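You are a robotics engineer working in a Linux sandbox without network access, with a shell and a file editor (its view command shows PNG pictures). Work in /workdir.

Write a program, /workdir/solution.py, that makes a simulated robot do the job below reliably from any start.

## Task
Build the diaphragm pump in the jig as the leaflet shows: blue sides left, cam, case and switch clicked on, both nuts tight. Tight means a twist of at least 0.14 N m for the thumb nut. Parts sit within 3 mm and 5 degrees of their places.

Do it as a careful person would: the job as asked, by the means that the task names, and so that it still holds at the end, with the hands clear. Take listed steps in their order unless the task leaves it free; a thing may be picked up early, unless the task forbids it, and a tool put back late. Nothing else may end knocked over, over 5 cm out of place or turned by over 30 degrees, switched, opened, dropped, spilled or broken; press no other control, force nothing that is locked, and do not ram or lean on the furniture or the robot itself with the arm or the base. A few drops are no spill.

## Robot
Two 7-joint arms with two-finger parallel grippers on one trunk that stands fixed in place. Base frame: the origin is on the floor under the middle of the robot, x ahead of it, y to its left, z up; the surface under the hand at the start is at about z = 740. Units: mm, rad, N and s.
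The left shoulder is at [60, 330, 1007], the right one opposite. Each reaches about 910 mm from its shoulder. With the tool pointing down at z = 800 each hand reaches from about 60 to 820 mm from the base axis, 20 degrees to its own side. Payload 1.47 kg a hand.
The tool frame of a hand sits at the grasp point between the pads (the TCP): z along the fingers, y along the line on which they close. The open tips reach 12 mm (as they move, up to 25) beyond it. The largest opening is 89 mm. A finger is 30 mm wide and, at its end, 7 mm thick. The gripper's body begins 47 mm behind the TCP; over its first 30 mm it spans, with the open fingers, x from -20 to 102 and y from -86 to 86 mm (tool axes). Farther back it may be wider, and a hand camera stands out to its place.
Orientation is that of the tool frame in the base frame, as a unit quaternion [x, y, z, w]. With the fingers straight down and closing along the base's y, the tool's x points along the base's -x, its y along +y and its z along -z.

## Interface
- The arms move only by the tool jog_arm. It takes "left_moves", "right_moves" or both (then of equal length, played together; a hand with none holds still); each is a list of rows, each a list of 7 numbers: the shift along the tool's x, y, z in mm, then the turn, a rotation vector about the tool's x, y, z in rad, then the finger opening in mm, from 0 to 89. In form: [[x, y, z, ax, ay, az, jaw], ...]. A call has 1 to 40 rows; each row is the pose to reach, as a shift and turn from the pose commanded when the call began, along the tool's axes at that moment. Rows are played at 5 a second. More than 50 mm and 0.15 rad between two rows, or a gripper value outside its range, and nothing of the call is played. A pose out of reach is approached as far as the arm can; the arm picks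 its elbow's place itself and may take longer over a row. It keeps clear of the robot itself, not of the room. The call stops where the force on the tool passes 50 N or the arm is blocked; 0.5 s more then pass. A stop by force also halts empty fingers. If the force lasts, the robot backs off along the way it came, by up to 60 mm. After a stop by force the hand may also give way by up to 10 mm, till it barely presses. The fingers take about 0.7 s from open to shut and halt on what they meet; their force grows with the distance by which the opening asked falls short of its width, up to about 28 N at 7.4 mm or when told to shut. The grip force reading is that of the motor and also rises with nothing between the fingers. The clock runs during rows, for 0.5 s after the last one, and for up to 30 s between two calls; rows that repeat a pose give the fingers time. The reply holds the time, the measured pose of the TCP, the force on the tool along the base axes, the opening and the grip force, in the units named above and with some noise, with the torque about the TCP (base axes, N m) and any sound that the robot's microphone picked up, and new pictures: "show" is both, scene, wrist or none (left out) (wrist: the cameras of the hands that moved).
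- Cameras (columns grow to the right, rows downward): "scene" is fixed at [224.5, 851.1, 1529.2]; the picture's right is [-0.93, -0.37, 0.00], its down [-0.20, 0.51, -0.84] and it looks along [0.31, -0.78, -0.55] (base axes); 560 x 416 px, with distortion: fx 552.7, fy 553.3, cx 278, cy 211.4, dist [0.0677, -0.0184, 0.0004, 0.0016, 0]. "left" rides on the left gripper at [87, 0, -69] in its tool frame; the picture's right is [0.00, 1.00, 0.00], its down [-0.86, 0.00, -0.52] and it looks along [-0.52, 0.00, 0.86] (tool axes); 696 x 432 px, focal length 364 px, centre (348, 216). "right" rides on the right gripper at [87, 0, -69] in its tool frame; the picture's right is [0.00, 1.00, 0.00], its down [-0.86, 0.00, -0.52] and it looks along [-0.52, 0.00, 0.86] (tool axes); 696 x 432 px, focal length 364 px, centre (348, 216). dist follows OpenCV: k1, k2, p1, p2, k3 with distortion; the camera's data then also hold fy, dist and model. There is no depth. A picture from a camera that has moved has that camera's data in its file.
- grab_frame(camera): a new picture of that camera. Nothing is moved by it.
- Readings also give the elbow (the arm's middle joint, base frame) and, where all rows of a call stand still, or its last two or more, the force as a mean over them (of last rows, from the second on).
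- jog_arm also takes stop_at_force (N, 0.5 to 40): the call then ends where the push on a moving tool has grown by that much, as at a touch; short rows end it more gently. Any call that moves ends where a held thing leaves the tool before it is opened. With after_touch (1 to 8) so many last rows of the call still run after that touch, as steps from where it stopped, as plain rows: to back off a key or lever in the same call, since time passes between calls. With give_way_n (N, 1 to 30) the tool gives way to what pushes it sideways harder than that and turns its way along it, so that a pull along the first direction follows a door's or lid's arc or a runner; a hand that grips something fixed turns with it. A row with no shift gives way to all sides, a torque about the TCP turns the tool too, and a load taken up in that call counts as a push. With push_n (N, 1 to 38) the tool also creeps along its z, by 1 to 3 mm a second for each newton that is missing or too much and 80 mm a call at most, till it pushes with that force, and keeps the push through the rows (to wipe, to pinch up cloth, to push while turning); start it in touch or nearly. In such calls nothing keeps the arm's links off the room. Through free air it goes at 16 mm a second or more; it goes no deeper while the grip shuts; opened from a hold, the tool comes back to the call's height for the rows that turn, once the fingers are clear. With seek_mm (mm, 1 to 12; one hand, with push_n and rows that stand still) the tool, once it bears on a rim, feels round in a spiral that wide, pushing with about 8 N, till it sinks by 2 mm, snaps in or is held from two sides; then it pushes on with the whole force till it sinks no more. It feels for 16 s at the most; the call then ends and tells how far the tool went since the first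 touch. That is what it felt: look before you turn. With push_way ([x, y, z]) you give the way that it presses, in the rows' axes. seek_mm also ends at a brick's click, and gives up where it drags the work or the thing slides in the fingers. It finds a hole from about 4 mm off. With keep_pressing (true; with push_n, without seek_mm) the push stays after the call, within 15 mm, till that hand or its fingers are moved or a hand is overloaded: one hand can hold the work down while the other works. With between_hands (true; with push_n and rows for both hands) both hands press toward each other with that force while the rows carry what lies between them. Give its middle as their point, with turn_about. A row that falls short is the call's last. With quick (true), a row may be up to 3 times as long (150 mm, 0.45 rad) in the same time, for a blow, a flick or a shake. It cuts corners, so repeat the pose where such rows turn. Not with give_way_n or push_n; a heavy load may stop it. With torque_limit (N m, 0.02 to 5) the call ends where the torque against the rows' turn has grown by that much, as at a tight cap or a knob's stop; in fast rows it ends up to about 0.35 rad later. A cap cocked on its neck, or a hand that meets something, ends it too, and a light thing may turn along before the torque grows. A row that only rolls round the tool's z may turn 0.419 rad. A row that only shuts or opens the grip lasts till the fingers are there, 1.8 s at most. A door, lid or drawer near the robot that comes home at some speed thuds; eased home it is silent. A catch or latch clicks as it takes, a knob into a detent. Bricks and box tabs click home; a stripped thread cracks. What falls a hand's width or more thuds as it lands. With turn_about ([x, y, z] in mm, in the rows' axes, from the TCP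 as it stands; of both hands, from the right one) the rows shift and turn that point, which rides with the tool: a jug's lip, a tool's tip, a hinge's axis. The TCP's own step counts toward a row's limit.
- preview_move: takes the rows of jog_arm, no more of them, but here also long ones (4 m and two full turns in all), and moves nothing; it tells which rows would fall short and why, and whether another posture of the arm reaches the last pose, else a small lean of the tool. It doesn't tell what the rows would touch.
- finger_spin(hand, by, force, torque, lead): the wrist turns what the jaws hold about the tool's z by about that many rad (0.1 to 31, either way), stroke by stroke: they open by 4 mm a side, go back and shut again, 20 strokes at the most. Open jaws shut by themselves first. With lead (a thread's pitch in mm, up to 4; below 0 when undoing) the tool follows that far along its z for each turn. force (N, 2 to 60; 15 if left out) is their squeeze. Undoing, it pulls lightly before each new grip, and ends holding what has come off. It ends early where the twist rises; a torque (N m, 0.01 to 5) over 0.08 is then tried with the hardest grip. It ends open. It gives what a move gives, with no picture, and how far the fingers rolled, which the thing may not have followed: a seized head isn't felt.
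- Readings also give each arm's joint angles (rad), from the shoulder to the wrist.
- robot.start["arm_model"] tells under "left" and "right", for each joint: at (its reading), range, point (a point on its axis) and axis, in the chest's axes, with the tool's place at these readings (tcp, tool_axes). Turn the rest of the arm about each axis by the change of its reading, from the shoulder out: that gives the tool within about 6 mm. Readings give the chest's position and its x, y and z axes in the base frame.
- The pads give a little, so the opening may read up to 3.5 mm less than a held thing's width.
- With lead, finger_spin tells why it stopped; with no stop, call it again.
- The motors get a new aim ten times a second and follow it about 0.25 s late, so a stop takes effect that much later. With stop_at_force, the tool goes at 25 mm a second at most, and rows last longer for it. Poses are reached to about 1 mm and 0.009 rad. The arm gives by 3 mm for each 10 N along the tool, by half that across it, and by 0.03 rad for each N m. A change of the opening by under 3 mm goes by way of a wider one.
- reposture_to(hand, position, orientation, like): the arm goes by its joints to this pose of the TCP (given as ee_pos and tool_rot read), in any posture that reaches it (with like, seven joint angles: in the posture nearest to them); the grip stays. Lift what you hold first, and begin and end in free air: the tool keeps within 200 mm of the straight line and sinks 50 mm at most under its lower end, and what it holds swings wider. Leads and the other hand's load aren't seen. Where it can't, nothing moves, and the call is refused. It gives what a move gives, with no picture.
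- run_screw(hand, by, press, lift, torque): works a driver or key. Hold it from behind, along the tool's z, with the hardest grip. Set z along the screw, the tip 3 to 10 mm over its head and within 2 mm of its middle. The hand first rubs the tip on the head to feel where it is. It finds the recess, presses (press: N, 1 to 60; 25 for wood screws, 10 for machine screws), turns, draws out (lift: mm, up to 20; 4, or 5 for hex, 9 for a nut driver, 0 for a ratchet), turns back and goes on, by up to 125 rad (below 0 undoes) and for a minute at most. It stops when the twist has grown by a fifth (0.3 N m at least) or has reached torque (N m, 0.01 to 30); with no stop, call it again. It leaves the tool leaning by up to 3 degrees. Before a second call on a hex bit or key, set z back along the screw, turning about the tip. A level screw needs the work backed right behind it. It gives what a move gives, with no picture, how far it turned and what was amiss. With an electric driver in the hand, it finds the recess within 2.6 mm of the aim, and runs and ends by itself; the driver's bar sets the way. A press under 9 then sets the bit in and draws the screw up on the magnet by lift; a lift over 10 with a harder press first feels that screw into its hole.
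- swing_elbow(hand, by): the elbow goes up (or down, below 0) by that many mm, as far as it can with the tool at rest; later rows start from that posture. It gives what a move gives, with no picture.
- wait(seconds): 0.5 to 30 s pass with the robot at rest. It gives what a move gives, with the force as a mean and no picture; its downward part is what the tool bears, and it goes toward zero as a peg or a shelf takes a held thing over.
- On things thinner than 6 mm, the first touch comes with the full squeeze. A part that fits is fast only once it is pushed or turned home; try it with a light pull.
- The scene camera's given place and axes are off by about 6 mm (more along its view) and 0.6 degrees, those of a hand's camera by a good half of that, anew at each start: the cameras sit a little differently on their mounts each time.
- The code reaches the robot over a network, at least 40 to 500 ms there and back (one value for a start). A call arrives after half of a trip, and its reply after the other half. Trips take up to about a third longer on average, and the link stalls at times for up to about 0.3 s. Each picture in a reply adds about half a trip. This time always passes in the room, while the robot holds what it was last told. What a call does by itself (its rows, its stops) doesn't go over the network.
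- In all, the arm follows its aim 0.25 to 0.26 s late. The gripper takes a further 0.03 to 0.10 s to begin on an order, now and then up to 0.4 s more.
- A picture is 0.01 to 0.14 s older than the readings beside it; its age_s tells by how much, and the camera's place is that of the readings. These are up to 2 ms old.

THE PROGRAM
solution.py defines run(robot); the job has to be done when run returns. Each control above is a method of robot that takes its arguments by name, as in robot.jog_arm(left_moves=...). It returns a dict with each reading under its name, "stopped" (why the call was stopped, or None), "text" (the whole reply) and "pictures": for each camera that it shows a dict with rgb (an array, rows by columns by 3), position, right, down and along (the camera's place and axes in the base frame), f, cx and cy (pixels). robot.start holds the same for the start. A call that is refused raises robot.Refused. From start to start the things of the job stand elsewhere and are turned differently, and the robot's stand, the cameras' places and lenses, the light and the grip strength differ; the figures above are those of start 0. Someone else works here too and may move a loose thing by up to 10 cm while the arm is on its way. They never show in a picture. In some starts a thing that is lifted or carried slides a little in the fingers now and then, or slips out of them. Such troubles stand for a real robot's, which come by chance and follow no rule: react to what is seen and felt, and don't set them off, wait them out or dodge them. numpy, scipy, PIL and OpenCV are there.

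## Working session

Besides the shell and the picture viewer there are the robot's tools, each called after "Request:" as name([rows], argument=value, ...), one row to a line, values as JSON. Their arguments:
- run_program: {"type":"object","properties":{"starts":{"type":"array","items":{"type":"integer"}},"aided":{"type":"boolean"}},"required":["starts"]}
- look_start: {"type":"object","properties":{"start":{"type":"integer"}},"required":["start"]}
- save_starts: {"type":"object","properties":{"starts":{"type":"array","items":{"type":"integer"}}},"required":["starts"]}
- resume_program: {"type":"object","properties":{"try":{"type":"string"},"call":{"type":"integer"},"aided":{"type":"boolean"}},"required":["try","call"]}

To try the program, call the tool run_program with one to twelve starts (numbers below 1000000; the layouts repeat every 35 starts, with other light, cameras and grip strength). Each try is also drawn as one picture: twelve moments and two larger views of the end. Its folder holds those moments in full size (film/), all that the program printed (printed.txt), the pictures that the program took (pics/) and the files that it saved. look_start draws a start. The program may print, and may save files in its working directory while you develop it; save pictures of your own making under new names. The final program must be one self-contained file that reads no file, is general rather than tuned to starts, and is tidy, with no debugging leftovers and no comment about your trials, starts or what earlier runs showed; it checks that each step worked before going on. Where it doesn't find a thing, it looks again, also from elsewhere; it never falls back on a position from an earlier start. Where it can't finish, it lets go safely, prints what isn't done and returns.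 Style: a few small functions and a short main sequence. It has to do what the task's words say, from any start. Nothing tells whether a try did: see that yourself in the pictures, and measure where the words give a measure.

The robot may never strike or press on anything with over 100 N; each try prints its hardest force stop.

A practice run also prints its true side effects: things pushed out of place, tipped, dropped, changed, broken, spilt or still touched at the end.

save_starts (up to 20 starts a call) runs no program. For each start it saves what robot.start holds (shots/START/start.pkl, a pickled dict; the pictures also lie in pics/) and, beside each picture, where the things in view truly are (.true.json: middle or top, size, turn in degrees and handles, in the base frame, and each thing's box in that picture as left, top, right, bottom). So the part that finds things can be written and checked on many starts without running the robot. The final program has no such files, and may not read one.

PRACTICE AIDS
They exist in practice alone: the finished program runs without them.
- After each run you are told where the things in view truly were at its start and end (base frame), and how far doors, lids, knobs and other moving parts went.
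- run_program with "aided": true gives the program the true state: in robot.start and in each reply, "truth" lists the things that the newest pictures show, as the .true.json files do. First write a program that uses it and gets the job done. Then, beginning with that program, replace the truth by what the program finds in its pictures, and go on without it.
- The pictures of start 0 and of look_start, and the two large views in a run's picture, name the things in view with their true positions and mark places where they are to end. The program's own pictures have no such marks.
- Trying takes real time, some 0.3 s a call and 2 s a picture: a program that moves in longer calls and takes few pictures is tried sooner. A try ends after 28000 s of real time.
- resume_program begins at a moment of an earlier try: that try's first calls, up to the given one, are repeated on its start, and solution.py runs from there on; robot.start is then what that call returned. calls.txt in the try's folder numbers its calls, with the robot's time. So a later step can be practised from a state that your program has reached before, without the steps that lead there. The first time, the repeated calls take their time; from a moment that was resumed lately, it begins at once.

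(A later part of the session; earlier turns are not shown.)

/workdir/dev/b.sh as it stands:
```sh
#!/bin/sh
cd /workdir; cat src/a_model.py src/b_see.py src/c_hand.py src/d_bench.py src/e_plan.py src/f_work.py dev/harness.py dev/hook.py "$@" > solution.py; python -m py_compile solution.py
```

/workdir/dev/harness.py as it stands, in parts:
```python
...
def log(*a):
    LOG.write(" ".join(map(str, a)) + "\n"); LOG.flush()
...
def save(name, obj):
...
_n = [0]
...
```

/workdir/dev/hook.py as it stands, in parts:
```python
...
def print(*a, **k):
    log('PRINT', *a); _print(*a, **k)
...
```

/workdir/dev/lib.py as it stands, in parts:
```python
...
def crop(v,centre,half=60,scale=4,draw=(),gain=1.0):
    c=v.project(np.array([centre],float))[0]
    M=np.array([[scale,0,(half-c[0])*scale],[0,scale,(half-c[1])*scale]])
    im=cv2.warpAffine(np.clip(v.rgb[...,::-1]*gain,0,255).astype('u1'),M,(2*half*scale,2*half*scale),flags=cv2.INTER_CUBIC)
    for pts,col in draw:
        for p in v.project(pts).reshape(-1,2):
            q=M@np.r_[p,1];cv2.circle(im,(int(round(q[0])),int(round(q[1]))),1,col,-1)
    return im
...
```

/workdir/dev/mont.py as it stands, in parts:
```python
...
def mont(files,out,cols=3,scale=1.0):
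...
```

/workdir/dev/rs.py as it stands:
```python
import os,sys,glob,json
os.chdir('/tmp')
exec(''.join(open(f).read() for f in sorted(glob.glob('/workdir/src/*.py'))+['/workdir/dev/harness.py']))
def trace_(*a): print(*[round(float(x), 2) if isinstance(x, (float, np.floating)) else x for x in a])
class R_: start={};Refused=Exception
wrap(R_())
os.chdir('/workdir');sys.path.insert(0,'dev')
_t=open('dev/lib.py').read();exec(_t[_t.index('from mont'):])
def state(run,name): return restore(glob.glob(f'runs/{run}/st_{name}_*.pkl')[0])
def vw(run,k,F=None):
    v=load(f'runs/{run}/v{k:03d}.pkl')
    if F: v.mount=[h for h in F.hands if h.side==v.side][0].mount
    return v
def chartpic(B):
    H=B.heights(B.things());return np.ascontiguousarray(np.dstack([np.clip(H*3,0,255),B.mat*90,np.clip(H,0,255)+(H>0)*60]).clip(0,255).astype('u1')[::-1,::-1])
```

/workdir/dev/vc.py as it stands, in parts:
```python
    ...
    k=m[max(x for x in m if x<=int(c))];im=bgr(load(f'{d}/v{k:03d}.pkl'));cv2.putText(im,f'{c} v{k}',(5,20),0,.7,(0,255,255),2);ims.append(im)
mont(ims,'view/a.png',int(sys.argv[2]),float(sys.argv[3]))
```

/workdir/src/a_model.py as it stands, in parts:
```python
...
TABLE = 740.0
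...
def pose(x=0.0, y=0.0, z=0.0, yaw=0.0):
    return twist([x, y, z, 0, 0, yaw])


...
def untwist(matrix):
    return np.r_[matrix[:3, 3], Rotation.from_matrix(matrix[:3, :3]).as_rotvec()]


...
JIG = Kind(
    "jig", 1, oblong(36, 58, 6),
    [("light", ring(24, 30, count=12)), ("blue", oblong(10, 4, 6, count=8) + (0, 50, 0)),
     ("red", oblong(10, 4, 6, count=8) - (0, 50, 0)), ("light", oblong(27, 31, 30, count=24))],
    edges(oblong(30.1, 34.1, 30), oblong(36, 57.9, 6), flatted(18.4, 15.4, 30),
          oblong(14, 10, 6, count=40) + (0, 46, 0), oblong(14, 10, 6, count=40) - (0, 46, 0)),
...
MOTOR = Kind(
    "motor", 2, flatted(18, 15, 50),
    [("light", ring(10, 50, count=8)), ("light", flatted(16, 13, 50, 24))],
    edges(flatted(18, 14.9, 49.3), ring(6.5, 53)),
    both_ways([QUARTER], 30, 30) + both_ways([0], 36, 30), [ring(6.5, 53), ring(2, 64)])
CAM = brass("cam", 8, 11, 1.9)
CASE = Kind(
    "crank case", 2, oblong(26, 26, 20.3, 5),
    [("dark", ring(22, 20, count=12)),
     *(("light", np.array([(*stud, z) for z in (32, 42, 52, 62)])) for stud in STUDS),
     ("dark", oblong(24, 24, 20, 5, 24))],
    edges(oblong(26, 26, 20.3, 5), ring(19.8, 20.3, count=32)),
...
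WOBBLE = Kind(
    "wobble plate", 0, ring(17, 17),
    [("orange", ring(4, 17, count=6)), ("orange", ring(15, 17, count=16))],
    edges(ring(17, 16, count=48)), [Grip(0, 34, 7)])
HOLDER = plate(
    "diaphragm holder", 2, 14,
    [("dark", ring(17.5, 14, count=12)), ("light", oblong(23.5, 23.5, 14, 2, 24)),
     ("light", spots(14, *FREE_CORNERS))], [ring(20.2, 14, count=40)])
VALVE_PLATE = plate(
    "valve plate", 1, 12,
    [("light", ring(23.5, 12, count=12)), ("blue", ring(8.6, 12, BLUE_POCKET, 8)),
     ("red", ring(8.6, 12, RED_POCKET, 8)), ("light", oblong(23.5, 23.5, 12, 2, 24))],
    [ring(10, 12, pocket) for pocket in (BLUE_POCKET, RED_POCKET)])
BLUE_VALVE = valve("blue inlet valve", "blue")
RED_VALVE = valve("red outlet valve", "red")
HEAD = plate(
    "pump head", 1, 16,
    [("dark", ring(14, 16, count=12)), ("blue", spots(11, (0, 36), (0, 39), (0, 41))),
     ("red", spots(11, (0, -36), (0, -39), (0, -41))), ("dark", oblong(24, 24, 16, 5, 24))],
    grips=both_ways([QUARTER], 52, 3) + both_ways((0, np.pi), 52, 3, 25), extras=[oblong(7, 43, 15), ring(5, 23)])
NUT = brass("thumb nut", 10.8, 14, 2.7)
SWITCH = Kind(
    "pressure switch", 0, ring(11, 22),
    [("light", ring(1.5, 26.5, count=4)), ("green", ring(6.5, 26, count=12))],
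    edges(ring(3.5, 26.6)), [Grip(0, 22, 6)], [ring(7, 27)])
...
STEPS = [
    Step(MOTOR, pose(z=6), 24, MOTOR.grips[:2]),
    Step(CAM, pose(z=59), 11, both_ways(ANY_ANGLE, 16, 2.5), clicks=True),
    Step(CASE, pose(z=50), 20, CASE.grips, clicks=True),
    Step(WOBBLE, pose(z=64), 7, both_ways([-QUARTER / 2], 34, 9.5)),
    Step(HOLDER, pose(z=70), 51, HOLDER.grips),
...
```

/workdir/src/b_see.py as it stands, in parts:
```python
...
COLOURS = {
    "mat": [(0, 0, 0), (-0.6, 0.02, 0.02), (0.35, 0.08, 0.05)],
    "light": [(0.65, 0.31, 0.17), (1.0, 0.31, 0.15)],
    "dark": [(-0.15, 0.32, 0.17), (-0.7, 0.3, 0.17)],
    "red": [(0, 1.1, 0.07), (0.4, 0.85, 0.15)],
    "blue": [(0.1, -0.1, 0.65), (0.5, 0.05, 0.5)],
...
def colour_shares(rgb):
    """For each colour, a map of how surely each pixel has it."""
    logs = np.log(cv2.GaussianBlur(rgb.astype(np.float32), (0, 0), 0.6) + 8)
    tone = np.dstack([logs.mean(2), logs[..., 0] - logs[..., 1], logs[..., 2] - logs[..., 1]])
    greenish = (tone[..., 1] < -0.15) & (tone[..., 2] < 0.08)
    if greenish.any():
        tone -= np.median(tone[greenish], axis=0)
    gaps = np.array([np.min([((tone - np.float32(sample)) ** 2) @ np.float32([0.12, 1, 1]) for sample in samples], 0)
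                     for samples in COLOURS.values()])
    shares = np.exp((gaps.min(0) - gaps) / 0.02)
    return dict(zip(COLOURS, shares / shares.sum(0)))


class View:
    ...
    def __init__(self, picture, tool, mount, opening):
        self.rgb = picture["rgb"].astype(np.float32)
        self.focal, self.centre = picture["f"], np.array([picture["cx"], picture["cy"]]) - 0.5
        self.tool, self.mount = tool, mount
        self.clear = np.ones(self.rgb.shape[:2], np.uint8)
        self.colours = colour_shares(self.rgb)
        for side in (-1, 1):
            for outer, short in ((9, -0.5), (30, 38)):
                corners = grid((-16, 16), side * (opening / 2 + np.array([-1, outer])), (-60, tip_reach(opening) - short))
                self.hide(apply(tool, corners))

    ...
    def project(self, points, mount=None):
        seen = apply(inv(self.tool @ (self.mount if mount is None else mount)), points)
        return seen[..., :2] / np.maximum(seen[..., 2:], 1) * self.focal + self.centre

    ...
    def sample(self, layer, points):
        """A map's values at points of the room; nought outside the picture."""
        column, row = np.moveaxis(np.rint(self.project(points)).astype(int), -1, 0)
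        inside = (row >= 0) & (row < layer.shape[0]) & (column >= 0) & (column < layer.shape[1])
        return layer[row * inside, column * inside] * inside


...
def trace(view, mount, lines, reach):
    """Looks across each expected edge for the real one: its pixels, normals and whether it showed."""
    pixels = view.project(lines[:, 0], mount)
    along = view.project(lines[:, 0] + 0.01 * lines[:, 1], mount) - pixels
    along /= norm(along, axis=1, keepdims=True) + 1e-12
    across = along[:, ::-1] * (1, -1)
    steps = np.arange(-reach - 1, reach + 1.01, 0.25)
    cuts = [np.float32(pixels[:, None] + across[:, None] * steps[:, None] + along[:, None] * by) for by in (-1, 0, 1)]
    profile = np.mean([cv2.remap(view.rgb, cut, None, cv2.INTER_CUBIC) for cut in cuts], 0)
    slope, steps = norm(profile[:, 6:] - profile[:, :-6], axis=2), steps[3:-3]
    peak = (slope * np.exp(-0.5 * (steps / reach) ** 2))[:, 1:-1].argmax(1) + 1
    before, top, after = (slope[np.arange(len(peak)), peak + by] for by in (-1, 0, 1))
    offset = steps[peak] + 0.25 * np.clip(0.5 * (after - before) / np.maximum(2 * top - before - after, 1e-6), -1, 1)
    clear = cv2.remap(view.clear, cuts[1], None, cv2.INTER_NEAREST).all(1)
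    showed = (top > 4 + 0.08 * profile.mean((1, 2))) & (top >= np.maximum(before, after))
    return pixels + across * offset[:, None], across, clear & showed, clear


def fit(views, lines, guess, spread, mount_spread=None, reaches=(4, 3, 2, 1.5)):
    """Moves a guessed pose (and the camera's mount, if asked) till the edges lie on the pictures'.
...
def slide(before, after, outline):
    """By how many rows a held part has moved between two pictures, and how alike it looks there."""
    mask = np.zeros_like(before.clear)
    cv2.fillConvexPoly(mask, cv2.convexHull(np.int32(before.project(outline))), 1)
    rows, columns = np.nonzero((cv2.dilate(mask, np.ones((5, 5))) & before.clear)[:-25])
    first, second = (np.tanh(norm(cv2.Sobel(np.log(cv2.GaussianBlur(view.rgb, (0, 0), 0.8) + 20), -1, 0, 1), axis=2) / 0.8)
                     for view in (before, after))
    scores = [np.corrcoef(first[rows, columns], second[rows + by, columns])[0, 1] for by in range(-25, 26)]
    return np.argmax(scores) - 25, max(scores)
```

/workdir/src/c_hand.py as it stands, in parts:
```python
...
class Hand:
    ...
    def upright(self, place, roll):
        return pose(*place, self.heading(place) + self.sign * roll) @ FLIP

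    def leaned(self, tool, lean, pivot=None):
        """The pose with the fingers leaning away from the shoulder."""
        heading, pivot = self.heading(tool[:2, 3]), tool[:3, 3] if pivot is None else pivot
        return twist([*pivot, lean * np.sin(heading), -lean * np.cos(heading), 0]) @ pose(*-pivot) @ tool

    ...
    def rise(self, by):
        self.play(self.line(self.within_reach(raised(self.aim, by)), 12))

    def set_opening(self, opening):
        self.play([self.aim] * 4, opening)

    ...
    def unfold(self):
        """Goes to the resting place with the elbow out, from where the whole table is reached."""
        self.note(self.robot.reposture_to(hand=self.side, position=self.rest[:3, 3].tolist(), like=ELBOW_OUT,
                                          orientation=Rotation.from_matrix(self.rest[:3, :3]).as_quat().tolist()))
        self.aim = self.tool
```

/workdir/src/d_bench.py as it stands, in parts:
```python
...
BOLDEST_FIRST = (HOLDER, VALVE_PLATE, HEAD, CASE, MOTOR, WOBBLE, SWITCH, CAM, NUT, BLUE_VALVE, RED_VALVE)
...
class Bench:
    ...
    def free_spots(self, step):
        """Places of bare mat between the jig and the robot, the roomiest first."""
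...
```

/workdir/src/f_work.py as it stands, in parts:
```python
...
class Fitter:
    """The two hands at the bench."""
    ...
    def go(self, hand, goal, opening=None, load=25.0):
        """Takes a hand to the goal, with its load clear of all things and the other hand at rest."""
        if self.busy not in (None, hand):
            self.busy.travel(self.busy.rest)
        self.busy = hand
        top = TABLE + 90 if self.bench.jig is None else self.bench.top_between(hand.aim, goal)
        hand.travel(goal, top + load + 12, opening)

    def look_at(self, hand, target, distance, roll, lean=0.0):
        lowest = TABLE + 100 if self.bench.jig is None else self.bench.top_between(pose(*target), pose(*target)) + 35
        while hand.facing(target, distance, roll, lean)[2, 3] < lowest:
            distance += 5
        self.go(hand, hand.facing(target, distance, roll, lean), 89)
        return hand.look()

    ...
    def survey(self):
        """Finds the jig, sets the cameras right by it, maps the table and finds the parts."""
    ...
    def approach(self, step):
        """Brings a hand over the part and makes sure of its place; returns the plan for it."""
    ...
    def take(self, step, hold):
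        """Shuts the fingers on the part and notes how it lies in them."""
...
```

```bash
cd /workdir && export OMP_NUM_THREADS=1 OPENBLAS_NUM_THREADS=1; cat > /tmp/a.py <<'E'
exec(open('/workdir/dev/rs.py').read())
import resource
V=[vw('025_start6',k) for k in range(15,21)]
t=time.time()
j,m,met=fit(V,JIG.edges,pose(611,-24,740,0.02),[8, 8, 1, 0.003, 0.003, 0.1], [4, 4, 4, 0.008, 0.008, 0.008],reaches=(12, 8, 6, 4, 3, 2, 1.5));print(untwist(j),met,time.time()-t,resource.getrusage(0).ru_maxrss)
ims=[]
for run,c in (('025_start34',(566,153,758)),('025_start5',(443,175,751)),('025_start7',(581,52,747))):
    L=open(f'runs/{run}/log.txt').read();k=int(L[L.index('TRUTH'):].split('view ')[1].split()[0])
    n=0
    for kk in range(k,k+12):
        try:v=vw(run,kk)
        except: break
        p=v.project(np.array([c],float))[0]
        if 20<p[0]<676 and 20<p[1]<412 and n<4:
            d=norm(v.eye-c);h=int(np.clip(60*364/d*(1 if '34' in run else .45),20,150));ims.append(cv2.resize(crop(v,c,h,4),(300,300)));n+=1
    while n<4: ims.append(np.zeros((300,300,3),'u1'));n+=1
mont(ims,'view/a.png',4,1)
E
python /tmp/a.py; free -m
```

```text
[610.33 -25.27 740.11   0.    -0.     0.01] 0.6744350282485876 1.0401501655578613 224308
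               total        used        free      shared  buff/cache   available
Mem:            3987         361        3384          13         464        3625
Swap:              0           0           0
```

View /workdir/view/a.png

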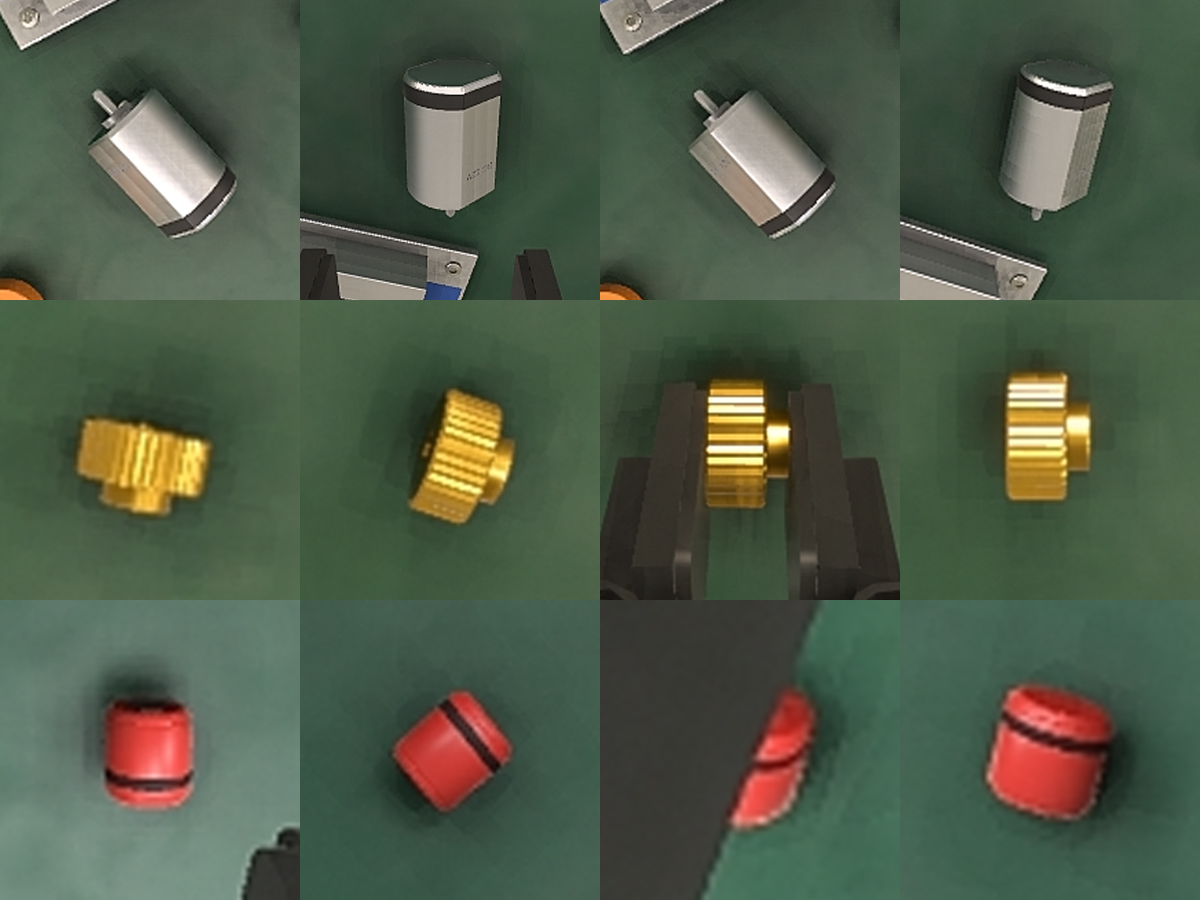

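```bash
cd /workdir && python - <<'E'
p='src/b_see.py';s=open(p).read()
s=s.replace("return dict(zip(COLOURS, shares / shares.sum(0)))","return dict(zip(COLOURS, np.float16(shares / shares.sum(0))))")
s=s.replace('self.rgb = picture["rgb"].astype(np.float32)','self.rgb = picture["rgb"]')
s=s.replace("return layer[row * inside, column * inside] * inside","return np.float32(layer[row * inside, column * inside] * inside)")
s=s.replace("profile = np.mean([cv2.remap(view.rgb, cut, None, cv2.INTER_CUBIC) for cut in cuts], 0)","profile = np.mean([cv2.remap(np.float32(view.rgb), cut, None, cv2.INTER_CUBIC) for cut in cuts], 0)")
s=s.replace("cv2.GaussianBlur(view.rgb, (0, 0), 0.8)","cv2.GaussianBlur(np.float32(view.rgb), (0, 0), 0.8)")
open(p,'w').write(s)
E
cat > dev/x_drop.py <<'E'

def _things(robot):
    t = robot.truth
    return t['things'] if isinstance(t, dict) else t
KN = {MOTOR:'large motor',WOBBLE:'wobble plate',HOLDER:'diaphragm holder',VALVE_PLATE:'valve plate',BLUE_VALVE:'blue inlet valve',RED_VALVE:'red outlet valve',HEAD:'pump head',CAM:'brass cam',CASE:'crank case',NUT:'thumb nut',SWITCH:'pressure switch'}
def _run(robot):
    F = Fitter(robot); B = F.bench
    rng = np.random.default_rng(int(abs(robot.start['left_ee_pos'][0] * 1000 + robot.start['right_force'][0] * 10)))
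    for h in F.hands: h.unfold()
    F.survey()
    save('survey', F)
    for step in [STEPS[i] for i in rng.permutation(12)]:
        try:
            hold, goal = F.approach(step)
            F.take(step, hold)
            hand = hold.hand
            spot = B.free_spots(step)[0]
            lean = rng.uniform(0.0, 1.35) if step.kind.radius > 17.5 and step.kind is not MOTOR else rng.uniform(0, 1.0)
            tool = hand.leaned(hand.upright((*spot[:2, 3], TABLE + rng.uniform(130, 170)), rng.uniform(1.0, 2.2) if lean < .6 else rng.uniform(2.2, 3.2)), lean)
            F.go(hand, tool, load=hold.tool[2, 3] + 20)
            hand.set_opening(89); hand.set_opening(89)
            c = np.r_[spot[:2, 3], TABLE]
            F.look_at(hand, c, 330, 2.5, 0.4)
            ts = [t for t in _things(robot) if t['name'] == KN[step.kind]]
            t = min(ts, key=lambda t: norm(np.array(t['centre'][:2]) - c[:2]))
            c = np.array(t['centre']); B.loose[step] = pose(*c[:2], TABLE)
            ks = [_n[0]]
            for d, roll, lean_ in ((170, 2.6, .45), (150, 1.5, 0), (150, 0.3, -.1)):
                F.look_at(hand, c, d, roll, lean_); ks.append(_n[0])
            ts = [t for t in _things(robot) if t['name'] == KN[step.kind]]
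            t2 = min(ts, key=lambda t: norm(np.array(t['centre'][:2]) - c[:2]))
            import json
            log('DROP', json.dumps(dict(step=STEPS.index(step), lean=round(lean, 2), spot=spot[:2, 3].tolist(), views=ks, first={k: v for k, v in t.items() if k != 'box'}, last={k: v for k, v in t2.items() if k != 'box'})))
            save(f'drop{STEPS.index(step)}', F)
        except Exception as e:
            log('EXC', traceback.format_exc()[-300:])
            if F.busy: F.busy.set_opening(89); F.busy.rise(60)
E
sh dev/b.sh dev/x_drop.py
```

```text
(no output)
```

Request:
run_program(starts=[36,37,39,43,44,52,55,62], aided=true)

```text
start 36: the program ran to its end; ended at 740 s after 350 calls; force stops 0; side effects: none; picture: runs/026_start36/film.png
truly, at the start (base frame, mm): large motor middle [547.0, 223.0, 772.0], turned -14.0 degrees; wobble plate middle [558.0, 125.0, 748.0], turned -67.0 degrees; diaphragm holder middle [442.0, 244.0, 747.0], turned -43.0 degrees; valve plate middle [675.0, -51.0, 746.0], turned 66.0 degrees; blue inlet valve middle [534.0, -4.0, 748.0], turned -40.0 degrees; red outlet valve middle [573.0, 178.0, 748.0], turned -1.0 degrees; pump head middle [790.0, 179.0, 751.0], turned -13.0 degrees; brass cam middle [695.0, 250.0, 745.0], turned -55.0 degrees; crank case middle [626.0, 309.0, 775.0], turned 76.0 degrees; thumb nut middle [468.0, 55.0, 747.0], turned 19.0 degrees; thumb nut middle [413.0, 66.0, 747.0], turned 9.0 degrees; pressure switch middle [592.0, -173.0, 753.0], turned 176.0 degrees; piped intake weight middle [707.0, 414.0, 757.0], turned 90.0 degrees; short intake tube middle [712.0, 465.0, 760.0]; piped bottle collar middle [743.0, 492.0, 770.0], turned -90.0 degrees; leaded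 lamp plate middle [767.0, 455.0, 770.0], turned -90.0 degrees
truly, at the end (base frame, mm): large motor middle [419.0, 189.0, 758.0], turned 152.0 degrees; wobble plate middle [380.0, -122.0, 748.0], turned 13.0 degrees; diaphragm holder middle [469.0, -181.0, 747.0], turned -158.0 degrees; valve plate middle [538.0, 259.0, 746.0], turned 56.0 degrees; blue inlet valve middle [562.0, 69.0, 747.0], turned -152.0 degrees; red outlet valve middle [379.0, 20.0, 747.0], turned 53.0 degrees; pump head middle [790.0, 179.0, 751.0], turned -13.0 degrees; brass cam middle [507.0, 111.0, 745.0], turned -89.0 degrees; crank case middle [531.0, -61.0, 764.0], turned -64.0 degrees; thumb nut middle [420.0, 142.0, 747.0], turned -163.0 degrees; thumb nut middle [437.0, -26.0, 747.0], turned 81.0 degrees; pressure switch middle [599.0, 5.0, 753.0], turned -174.0 degrees

start 37: the program ran to its end; ended at 779 s after 354 calls; force stops 0; side effects: none; picture: runs/026_start37/film.png
truly, at the start (base frame, mm): large motor middle [531.0, 51.0, 772.0], turned -116.0 degrees; wobble plate middle [734.0, -161.0, 748.0], turned 77.0 degrees; diaphragm holder middle [522.0, -77.0, 747.0], turned 4.0 degrees; valve plate middle [776.0, 75.0, 746.0], turned 55.0 degrees; blue inlet valve middle [578.0, 224.0, 748.0], turned -12.0 degrees; red outlet valve middle [704.0, 117.0, 748.0], turned -135.0 degrees; pump head middle [734.0, -240.0, 751.0], turned 8.0 degrees; brass cam middle [754.0, -28.0, 745.0], turned 32.0 degrees; crank case middle [682.0, 188.0, 775.0], turned -111.0 degrees; thumb nut middle [496.0, -10.0, 747.0], turned 100.0 degrees; thumb nut middle [628.0, -81.0, 747.0], turned 80.0 degrees; pressure switch middle [584.0, -191.0, 753.0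], turned -166.0 degrees
truly, at the end (base frame, mm):

start 39: the program ran to its end; ended at 825 s after 376 calls; force stops 0; side effects: none; picture: runs/026_start39/film.png
truly, at the start (base frame, mm): large motor middle [452.0, 37.0, 772.0], turned -31.0 degrees; wobble plate middle [670.0, 119.0, 748.0], turned 158.0 degrees; diaphragm holder middle [353.0, 150.0, 747.0], turned 107.0 degrees; valve plate middle [670.0, -87.0, 746.0], turned 82.0 degrees; blue inlet valve middle [461.0, -76.0, 748.0], turned 64.0 degrees; red outlet valve middle [722.0, -211.0, 748.0], turned -149.0 degrees; pump head middle [368.0, -151.0, 751.0], turned -59.0 degrees; brass cam middle [709.0, 13.0, 745.0], turned 153.0 degrees; crank case middle [545.0, 139.0, 775.0], turned -76.0 degrees; thumb nut middle [529.0, 10.0, 747.0], turned -125.0 degrees; thumb nut middle [530.0, -93.0, 747.0], turned -16.0 degrees; pressure switch middle [635.0, -179.0, 753.0], turned -103.0 degrees; piped intake weight middle [657.0, 314.0, 757.0], turned 90.0 degrees; short intake tube middle [662.0, 365.0, 760.0]; pump leaflet middle [891.0, -82.0, 873.0], turned -91.0 degrees; piped bottle collar middle [693.0, 392.0, 770.0], turned -90.0 degrees
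truly, at the end (base frame, mm): large motor middle [457.0, -14.0, 758.0], turned 153.0 degrees; wobble plate middle [393.0, 8.0, 748.0], turned -139.0 degrees; diaphragm holder middle [541.0, 149.0, 747.0], turned -128.0 degrees; valve plate middle [395.0, 101.0, 746.0], turned -101.0 degrees; red outlet valve middle [350.0, -14.0, 747.0], turned -57.0 degrees; pump head middle [508.0, -233.0, 751.0], turned -86.0 degrees; brass cam middle [491.0, 59.0, 745.0], turned 180.0 degrees; crank case middle [317.0, -211.0, 764.0], turned 117.0 degrees; thumb nut middle [408.0, -87.0, 747.0], turned 72.0 degrees; thumb nut middle [478.0, -143.0, 747.0], turned 8.0 degrees; piped intake weight middle [657.0, 314.0, 757.0], turned 90.0 degrees; short intake tube middle [662.0, 365.0, 760.0]; pump leaflet middle [891.0, -82.0, 873.0], turned -91.0 degrees

start 43: the program ran to its end; ended at 761 s after 341 calls; force stops 0; side effects: none; picture: runs/026_start43/film.png
truly, at the start (base frame, mm): large motor middle [762.0, 81.0, 772.0], turned 111.0 degrees; wobble plate middle [663.0, 241.0, 748.0], turned 165.0 degrees; diaphragm holder middle [536.0, 129.0, 747.0], turned -121.0 degrees; valve plate middle [708.0, -28.0, 746.0], turned 13.0 degrees; blue inlet valve middle [492.0, -62.0, 748.0], turned 53.0 degrees; red outlet valve middle [767.0, 1.0, 748.0], turned -18.0 degrees; pump head middle [696.0, -121.0, 751.0], turned -26.0 degrees; brass cam middle [747.0, 160.0, 745.0], turned -44.0 degrees; crank case middle [539.0, 302.0, 775.0], turned 150.0 degrees; thumb nut middle [618.0, -18.0, 747.0], turned 146.0 degrees; thumb nut middle [486.0, 30.0, 747.0], turned -162.0 degrees; pressure switch middle [545.0, -133.0, 753.0], turned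 138.0 degrees
truly, at the end (base frame, mm): large motor middle [762.0, 81.0, 772.0], turned 111.0 degrees; wobble plate middle [442.0, 123.0, 748.0], turned -108.0 degrees; diaphragm holder middle [433.0, 208.0, 752.0], turned -86.0 degrees; valve plate middle [688.0, -22.0, 746.0], turned 8.0 degrees; blue inlet valve middle [563.0, 12.0, 748.0], turned 126.0 degrees; red outlet valve middle [528.0, 92.0, 747.0], turned -120.0 degrees; pump head middle [428.0, -115.0, 751.0], turned -17.0 degrees; brass cam middle [438.0, -26.0, 747.0], turned -126.0 degrees; crank case middle [314.0, -8.0, 761.0], turned -96.0 degrees; thumb nut middle [467.0, 183.0, 747.0], turned -30.0 degrees; thumb nut middle [425.0, 82.0, 747.0], turned 144.0 degrees; pressure switch middle [533.0, 186.0, 751.0], turned -140.0 degrees; piped intake weight middle [707.0, 414.0, 757.0], turned 90.0 degrees; pump leaflet middle [905.0, 128.0, 873.0], turned -92.0 degrees; short intake tube middle [712.0, 465.0, 760.0]; leaded lamp plate middle [767.0, 455.0, 770.0], turned -90.0 degrees

start 44: the program ran to its end; ended at 598 s after 285 calls; force stops 0; side effects: none; picture: runs/026_start44/film.png
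truly, at the start (base frame, mm): large motor middle [613.0, 177.0, 772.0], turned -123.0 degrees; wobble plate middle [678.0, -15.0, 748.0], turned 162.0 degrees; diaphragm holder middle [477.0, 199.0, 747.0], turned -2.0 degrees; valve plate middle [430.0, 103.0, 746.0], turned 141.0 degrees; blue inlet valve middle [735.0, 72.0, 748.0], turned -127.0 degrees; red outlet valve middle [535.0, 116.0, 748.0], turned -33.0 degrees; pump head middle [705.0, -168.0, 751.0], turned 136.0 degrees; brass cam middle [717.0, 122.0, 745.0], turned -115.0 degrees; crank case middle [642.0, 249.0, 775.0], turned -2.0 degrees; thumb nut middle [554.0, -41.0, 747.0], turned -61.0 degrees; thumb nut middle [452.0, -66.0, 747.0], turned -168.0 degrees; pressure switch middle [567.0, -130.0, 753.0], turned -4.0 degrees; piped intake weight middle [657.0, 364.0, 757.0], turned 90.0 degrees; short intake tube middle [662.0, 415.0, 760.0]; leaded lamp plate middle [717.0, 405.0, 770.0], turned -90.0 degrees; piped bottle collar middle [693.0, 442.0, 770.0], turned -90.0 degrees
truly, at the end (base frame, mm): large motor middle [613.0, 177.0, 772.0], turned -123.0 degrees; wobble plate middle [277.0, 159.0, 748.0], turned 78.0 degrees; diaphragm holder middle [439.0, -52.0, 758.0], turned 82.0 degrees; valve plate middle [340.0, -36.0, 754.0], turned -152.0 degrees; blue inlet valve middle [735.0, 72.0, 748.0], turned -127.0 degrees; red outlet valve middle [427.0, 26.0, 747.0], turned 108.0 degrees; pump head middle [439.0, -183.0, 751.0], turned -99.0 degrees; crank case middle [642.0, 249.0, 775.0], turned -2.0 degrees; thumb nut middle [554.0, -41.0, 747.0], turned -61.0 degrees; pressure switch middle [370.0, 179.0, 751.0], turned -155.0 degrees; short intake tube middle [662.0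, 415.0, 760.0]; piped bottle collar middle [693.0, 442.0, 770.0], turned -90.0 degrees; short feed tube middle [719.0, 450.0, 773.0]; pump leaflet middle [899.0, 75.0, 873.0], turned -90.0 degrees; leaded pump middle [717.0, 498.0, 770.0], turned -90.0 degrees; black cell wire middle [686.0, 517.0, 757.0]

start 52: the program ran to its end; ended at 826 s after 385 calls; force stops 0; side effects: none; picture: runs/026_start52/film.png
truly, at the start (base frame, mm): large motor middle [581.0, -147.0, 772.0], turned -167.0 degrees; wobble plate middle [671.0, 69.0, 748.0], turned 80.0 degrees; diaphragm holder middle [473.0, 26.0, 747.0], turned 2.0 degrees; valve plate middle [593.0, -245.0, 746.0], turned -8.0 degrees; blue inlet valve middle [664.0, 234.0, 748.0], turned 18.0 degrees; red outlet valve middle [526.0, -102.0, 748.0], turned 91.0 degrees; pump head middle [700.0, -178.0, 751.0], turned -130.0 degrees; brass cam middle [533.0, 98.0, 745.0], turned -111.0 degrees; crank case middle [634.0, 159.0, 775.0], turned -76.0 degrees; thumb nut middle [563.0, -87.0, 747.0], turned -178.0 degrees; thumb nut middle [617.0, -80.0, 747.0], turned 100.0 degrees; pressure switch middle [372.0, -151.0, 753.0], turned -121.0 degrees; piped intake weight middle [657.0, 314.0, 757.0], turned 90.0 degrees; short intake tube middle [662.0, 365.0, 760.0]; pump leaflet middle [876.0, 41.0, 873.0], turned -93.0 degrees; leaded lamp plate middle [717.0, 355.0, 770.0], turned -90.0 degrees
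truly, at the end (base frame, mm): large motor middle [490.0, 207.0, 758.0], turned 52.0 degrees; wobble plate middle [360.0, -2.0, 748.0], turned -88.0 degrees; diaphragm holder middle [460.0, -251.0, 747.0], turned -93.0 degrees; valve plate middle [328.0, 137.0, 746.0], turned -91.0 degrees; blue inlet valve middle [515.0, -160.0, 747.0], turned 111.0 degrees; red outlet valve middle [399.0, -114.0, 747.0], turned 114.0 degrees; pump head middle [412.0, 183.0, 751.0], turned -128.0 degrees; brass cam middle [495.0, -46.0, 746.0], turned -107.0 degrees; crank case middle [427.0, 2.0, 764.0], turned 34.0 degrees; thumb nut middle [335.0, -33.0, 747.0], turned -167.0 degrees; thumb nut middle [351.0, -234.0, 747.0], turned 83.0 degrees; pressure switch middle [432.0, 75.0, 751.0], turned -117.0 degrees; piped intake weight middle [657.0, 314.0, 757.0], turned 90.0 degrees; short intake tube middle [662.0, 365.0, 760.0]; leaded lamp plate middle [717.0, 355.0, 770.0], turned -90.0 degrees; piped bottle collar middle [693.0, 392.0, 770.0], turned -90.0 degrees

start 55: the program ran to its end; ended at 768 s after 348 calls; force stops 0; side effects: none; picture: runs/026_start55/film.png
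truly, at the start (base frame, mm): large motor middle [448.0, 217.0, 772.0], turned -168.0 degrees; wobble plate middle [533.0, 206.0, 748.0], turned 12.0 degrees; diaphragm holder middle [614.0, 260.0, 747.0], turned 25.0 degrees; valve plate middle [766.0, -173.0, 746.0], turned 162.0 degrees; blue inlet valve middle [611.0, -41.0, 748.0], turned -76.0 degrees; red outlet valve middle [760.0, 28.0, 748.0], turned 134.0 degrees; pump head middle [511.0, 21.0, 751.0], turned -111.0 degrees; brass cam middle [778.0, 160.0, 745.0], turned -153.0 degrees; crank case middle [764.0, 269.0, 775.0], turned -163.0 degrees; thumb nut middle [573.0, 130.0, 747.0], turned -179.0 degrees; thumb nut middle [743.0, -54.0, 747.0], turned 75.0 degrees; pressure switch middle [522.0, -110.0, 753.0], turned -141.0 degrees; piped intake weight middle [707.0, 364.0, 757.0], turned 90.0 degrees; short intake tube middle [712.0, 415.0, 760.0]; piped bottle collar middle [743.0, 442.0, 770.0], turned -90.0 degrees; leaded lamp plate middle [767.0, 405.0, 770.0], turned -90.0 degrees
truly, at the end (base frame, mm): diaphragm holder middle [374.0, -24.0, 747.0], turned 104.0 degrees; valve plate middle [577.0, -211.0, 760.0], turned -57.0 degrees; blue inlet valve middle [413.0, 163.0, 747.0], turned 85.0 degrees; red outlet valve middle [760.0, 28.0, 748.0], turned 134.0 degrees; brass cam middle [525.0, 100.0, 745.0], turned -17.0 degrees; crank case middle [615.0, -201.0, 775.0], turned -155.0 degrees; thumb nut middle [542.0, -71.0, 747.0], turned 130.0 degrees; thumb nut middle [427.0, 116.0, 747.0], turned 2.0 degrees; pump clamp middle [545.0, 690.0, 752.0], turned -90.0 degrees; pump leaflet middle [934.0, 73.0, 873.0], turned -89.0 degrees

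start 62: the program ran to its end; ended at 841 s after 412 calls; force stops 0; side effects: none; picture: runs/026_start62/film.png
truly, at the start (base frame, mm): large motor middle [645.0, 150.0, 772.0], turned -133.0 degrees; wobble plate middle [773.0, 230.0, 748.0], turned -166.0 degrees; diaphragm holder middle [496.0, 73.0, 747.0], turned -7.0 degrees; valve plate middle [646.0, -101.0, 746.0], turned -76.0 degrees; blue inlet valve middle [464.0, 153.0, 748.0], turned 6.0 degrees; red outlet valve middle [537.0, -203.0, 748.0], turned 169.0 degrees; pump head middle [718.0, 56.0, 751.0], turned -64.0 degrees; brass cam middle [732.0, 178.0, 745.0], turned 76.0 degrees; crank case middle [665.0, 233.0, 775.0], turned 140.0 degrees; thumb nut middle [506.0, -82.0, 747.0], turned -8.0 degrees; thumb nut middle [550.0, -117.0, 747.0], turned 84.0 degrees; pressure switch middle [505.0, -126.0, 753.0], turned 19.0 degrees; pump clamp middle [495.0, 640.0, 752.0], turned -90.0 degrees; bare housing half middle [545.0, 705.0, 748.0], turned -90.0 degrees; leaded battery cell middle [667.0, 488.0, 765.0], turned -180.0 degrees; red cell wire middle [684.0, 472.0, 757.0]
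truly, at the end (base frame, mm): large motor middle [329.0, -259.0, 758.0], turned 66.0 degrees; wobble plate middle [343.0, 20.0, 748.0], turned -41.0 degrees; diaphragm holder middle [365.0, -76.0, 747.0], turned -83.0 degrees; valve plate middle [352.0, 127.0, 746.0], turned -57.0 degrees; blue inlet valve middle [369.0, -228.0, 748.0], turned -153.0 degrees; red outlet valve middle [433.0, -159.0, 748.0], turned -164.0 degrees; pump head middle [589.0, 145.0, 751.0], turned -68.0 degrees; brass cam middle [345.0, -17.0, 745.0], turned 64.0 degrees; crank case middle [423.0, -27.0, 764.0], turned -16.0 degrees; thumb nut middle [472.0, -209.0, 751.0], turned 135.0 degrees; thumb nut middle [396.0, 30.0, 747.0], turned -29.0 degrees; pressure switch middle [469.0, -39.0, 751.0], turned -177.0 degrees; piped intake weight middle [657.0, 314.0, 757.0], turned 90.0 degrees
```

```bash
cd /workdir && export OMP_NUM_THREADS=1 OPENBLAS_NUM_THREADS=1; cat > dev/drops.py <<'E'
exec(open('/workdir/dev/rs.py').read())
D=[]
for d in sorted(glob.glob('runs/026_*')):
    for l in open(d+'/log.txt'):
        if l.startswith('DROP'):
            r=json.loads(l[5:]);r['run']=d[5:];r['kind']=STEPS[r['step']].kind;D.append(r)
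E
cat > /tmp/a.py <<'E'
exec(open('/workdir/dev/drops.py').read())
for k in BOLDEST_FIRST:
    print(k.name, ' '.join(f"#{i}:{r['last']['tilt']}/z{r['last']['centre'][2]-740:.0f}(l{r['lean']:.1f},d{norm(np.subtract(r['last']['centre'][:2],r['spot'])):.0f},m{norm(np.subtract(r['last']['centre'],r['first']['centre'])):.0f})" for i,r in enumerate(D) if r['kind'] is k))
E
python /tmp/a.py; grep -h -A4 EXC runs/026*/log.txt | grep -E 'Trouble|Error' | sort | uniq -c
```

```text
diaphragm holder #1:0/z7(l1.2,d73,m0) #31:0/z7(l0.8,d80,m0) #40:159/z18(l0.8,d101,m0) #55:0/z7(l0.7,d19,m0) #58:0/z7(l0.8,d39,m0) #70:0/z7(l0.5,d5,m0)
valve plate #8:0/z6(l0.4,d7,m0) #25:0/z6(l0.4,d44,m0) #44:19/z14(l1.3,d72,m0) #56:0/z6(l0.7,d32,m0) #67:30/z20(l1.1,d63,m0) #72:0/z6(l0.1,d3,m0)
pump head #22:0/z11(l0.3,d18,m0) #39:0/z11(l0.7,d34,m0) #41:0/z11(l0.3,d9,m0) #49:0/z11(l1.0,d71,m0) #61:0/z11(l0.9,d55,m0) #75:0/z11(l1.2,d56,m0)
crank case #4:95/z24(l1.2,d35,m0) #14:0/z35(l0.2,d6,m0) #30:95/z24(l1.1,d27,m0) #33:123/z21(l1.0,d66,m0) #47:95/z24(l0.6,d81,m0) #62:0/z35(l0.8,d20,m0) #77:95/z24(l0.8,d98,m0)
motor #3:90/z18(l0.5,d59,m0) #12:90/z18(l0.9,d32,m0) #26:90/z18(l0.9,d33,m0) #57:90/z18(l0.2,d46,m0) #60:90/z15(l0.4,d49,m0) #74:90/z18(l0.3,d68,m0)
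wobble plate #5:0/z8(l0.8,d27,m0) #16:180/z8(l0.7,d74,m0) #29:0/z8(l0.6,d18,m0) #46:0/z8(l0.8,d99,m85) #53:180/z8(l0.3,d74,m0) #64:0/z8(l0.3,d71,m62) #79:0/z8(l0.7,d28,m0)
pressure switch #7:0/z13(l0.0,d1,m0) #17:0/z13(l0.1,d327,m0) #24:90/z11(l0.2,d76,m0) #37:90/z11(l0.1,d154,m0) #45:90/z11(l0.6,d111,m0) #54:90/z11(l0.5,d83,m0) #65:0/z13(l0.0,d1,m0) #68:90/z11(l0.5,d39,m0)
cam #2:0/z5(l0.3,d58,m0) #13:180/z6(l0.3,d34,m0) #27:0/z5(l0.1,d6,m0) #35:90/z7(l0.4,d21,m0) #43:0/z5(l0.4,d63,m0) #48:180/z6(l0.8,d81,m0) #63:0/z5(l0.6,d29,m0) #78:0/z5(l0.3,d27,m0)
thumb nut #0:0/z7(l0.7,d20,m0) #9:180/z7(l0.4,d43,m0) #15:90/z11(l0.6,d31,m0) #18:90/z11(l0.8,d103,m0) #20:180/z7(l0.6,d55,m0) #28:0/z7(l0.5,d11,m0) #34:0/z7(l0.2,d5,m0) #36:180/z7(l1.0,d33,m0) #51:0/z7(l0.1,d5,m0) #59:180/z7(l0.2,d42,m0) #69:180/z7(l0.7,d45,m0) #71:90/z11(l0.9,d41,m0)
blue inlet valve #6:90/z7(l0.6,d74,m0) #19:0/z8(l1.0,d126,m0) #23:90/z7(l0.2,d41,m0) #38:0/z8(l0.1,d13,m0) #52:90/z7(l0.7,d45,m0) #66:90/z7(l0.9,d35,m0) #76:0/z8(l0.6,d56,m0)
red outlet valve #10:90/z7(l0.4,d15,m0) #11:90/z7(l0.0,d20,m0) #21:90/z7(l0.1,d20,m0) #32:90/z7(l0.9,d109,m84) #42:90/z7(l1.0,d78,m0) #50:90/z7(l0.7,d37,m0) #73:0/z8(l0.9,d46,m0)
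      3     raise Trouble(f"the {self.side} hand was stopped on its way")
      2     raise Trouble(f"there is no room to take hold of the {step.kind.name}")
```

```bash
cd /workdir && export OMP_NUM_THREADS=1 OPENBLAS_NUM_THREADS=1; cat >> dev/drops.py <<'E'
def shot(i,j,px=200,size=None):
    r=D[i];v=vw(r['run'],r['views'][j]);c=r['last']['centre'];k=r['kind']
    h=int((size or max(k.radius*1.5,max(q[0,2] for q in k.rims)*.8))*364/norm(v.eye-c))
    im=cv2.resize(crop(v,c,h,4),(px,px));cv2.putText(im,f"{i}",(3,14),0,.5,(0,255,255),1);return im
E
cat > /tmp/a.py <<'E'
exec(open('/workdir/dev/drops.py').read())
mont([shot(i,j) for i in (40,33,4,16,53,24,37,13,35,2,9,18) for j in (1,2,3)],'view/a.png',6,1)
E
python /tmp/a.py
```

```text
(no output)
```

View /workdir/view/a.png

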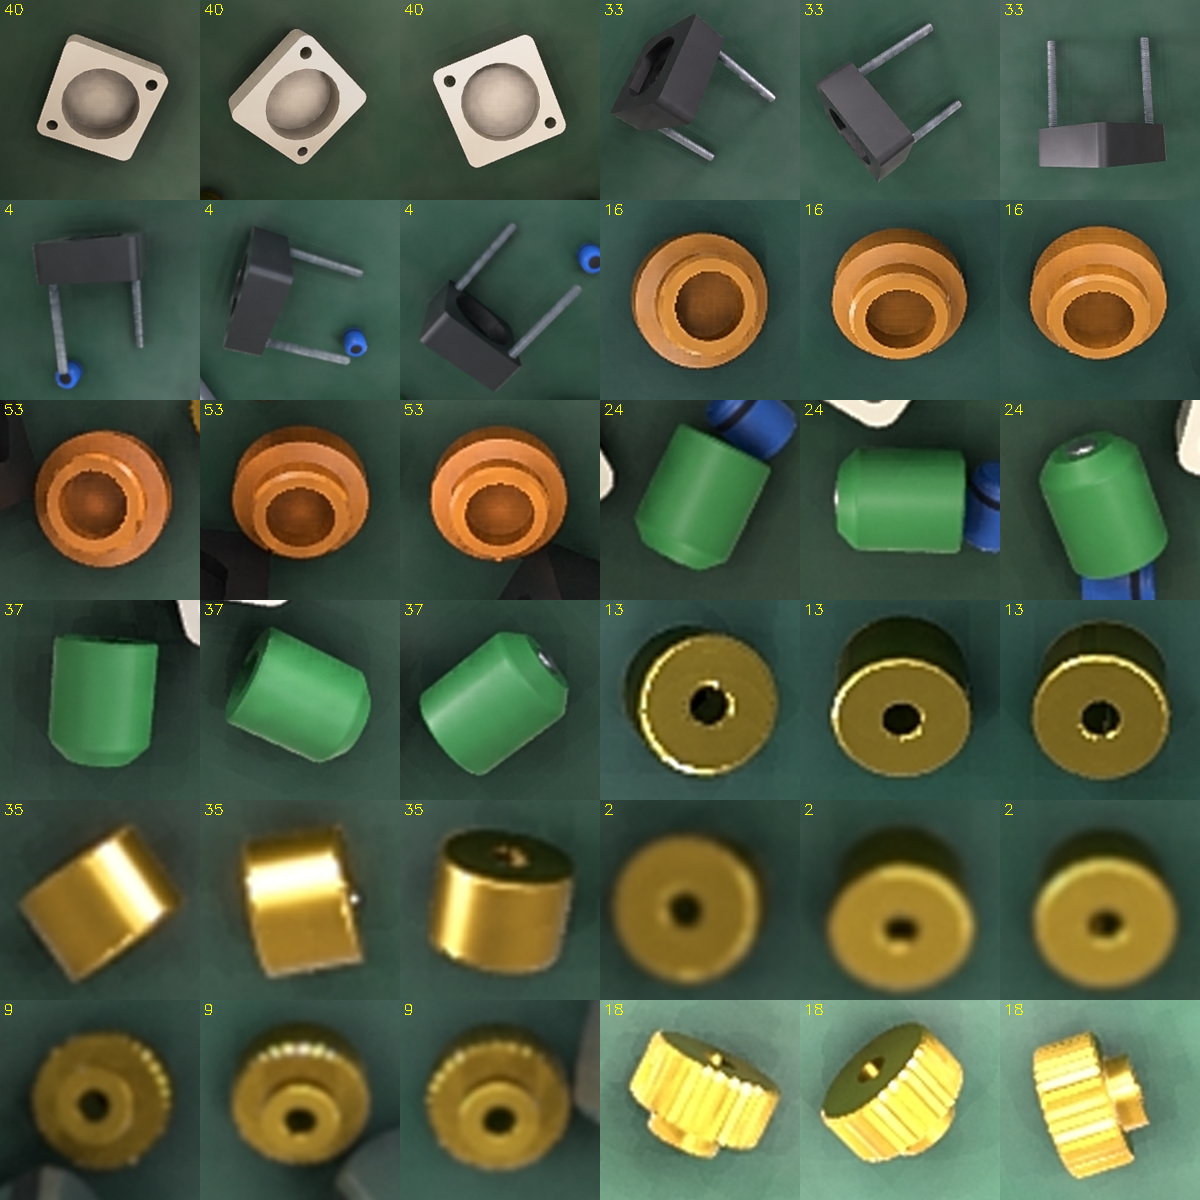

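```bash
cd /workdir && export OMP_NUM_THREADS=1 OPENBLAS_NUM_THREADS=1; cat >> dev/drops.py <<'E'
PAL=dict(mat=(0,60,0),light=(255,255,255),dark=(70,70,70),red=(255,0,0),blue=(0,0,255),orange=(255,128,0),brass=(220,220,0),green=(0,255,0))
def cls(i,j,px=200):
    r=D[i];v=vw(r['run'],r['views'][j]);c=r['last']['centre'];k=r['kind']
    v.rgb=sum(np.float32(v.colours[n])[...,None]*np.float32(PAL[n]) for n in PAL)
    h=int(max(k.radius*1.5,max(q[0,2] for q in k.rims)*.8)*364/norm(v.eye-c))
    return cv2.resize(crop(v,c,h,4),(px,px))
E
cat > /tmp/a.py <<'E'
exec(open('/workdir/dev/drops.py').read())
mont([f(i,j,150) for i in (3,60,47,16,45,68,35,13,20,71,6,21,66,54,15,59) for j in (1,2) for f in (shot,cls)],'view/a.png',8,1)
E
python /tmp/a.py
```

```text
(no output)
```

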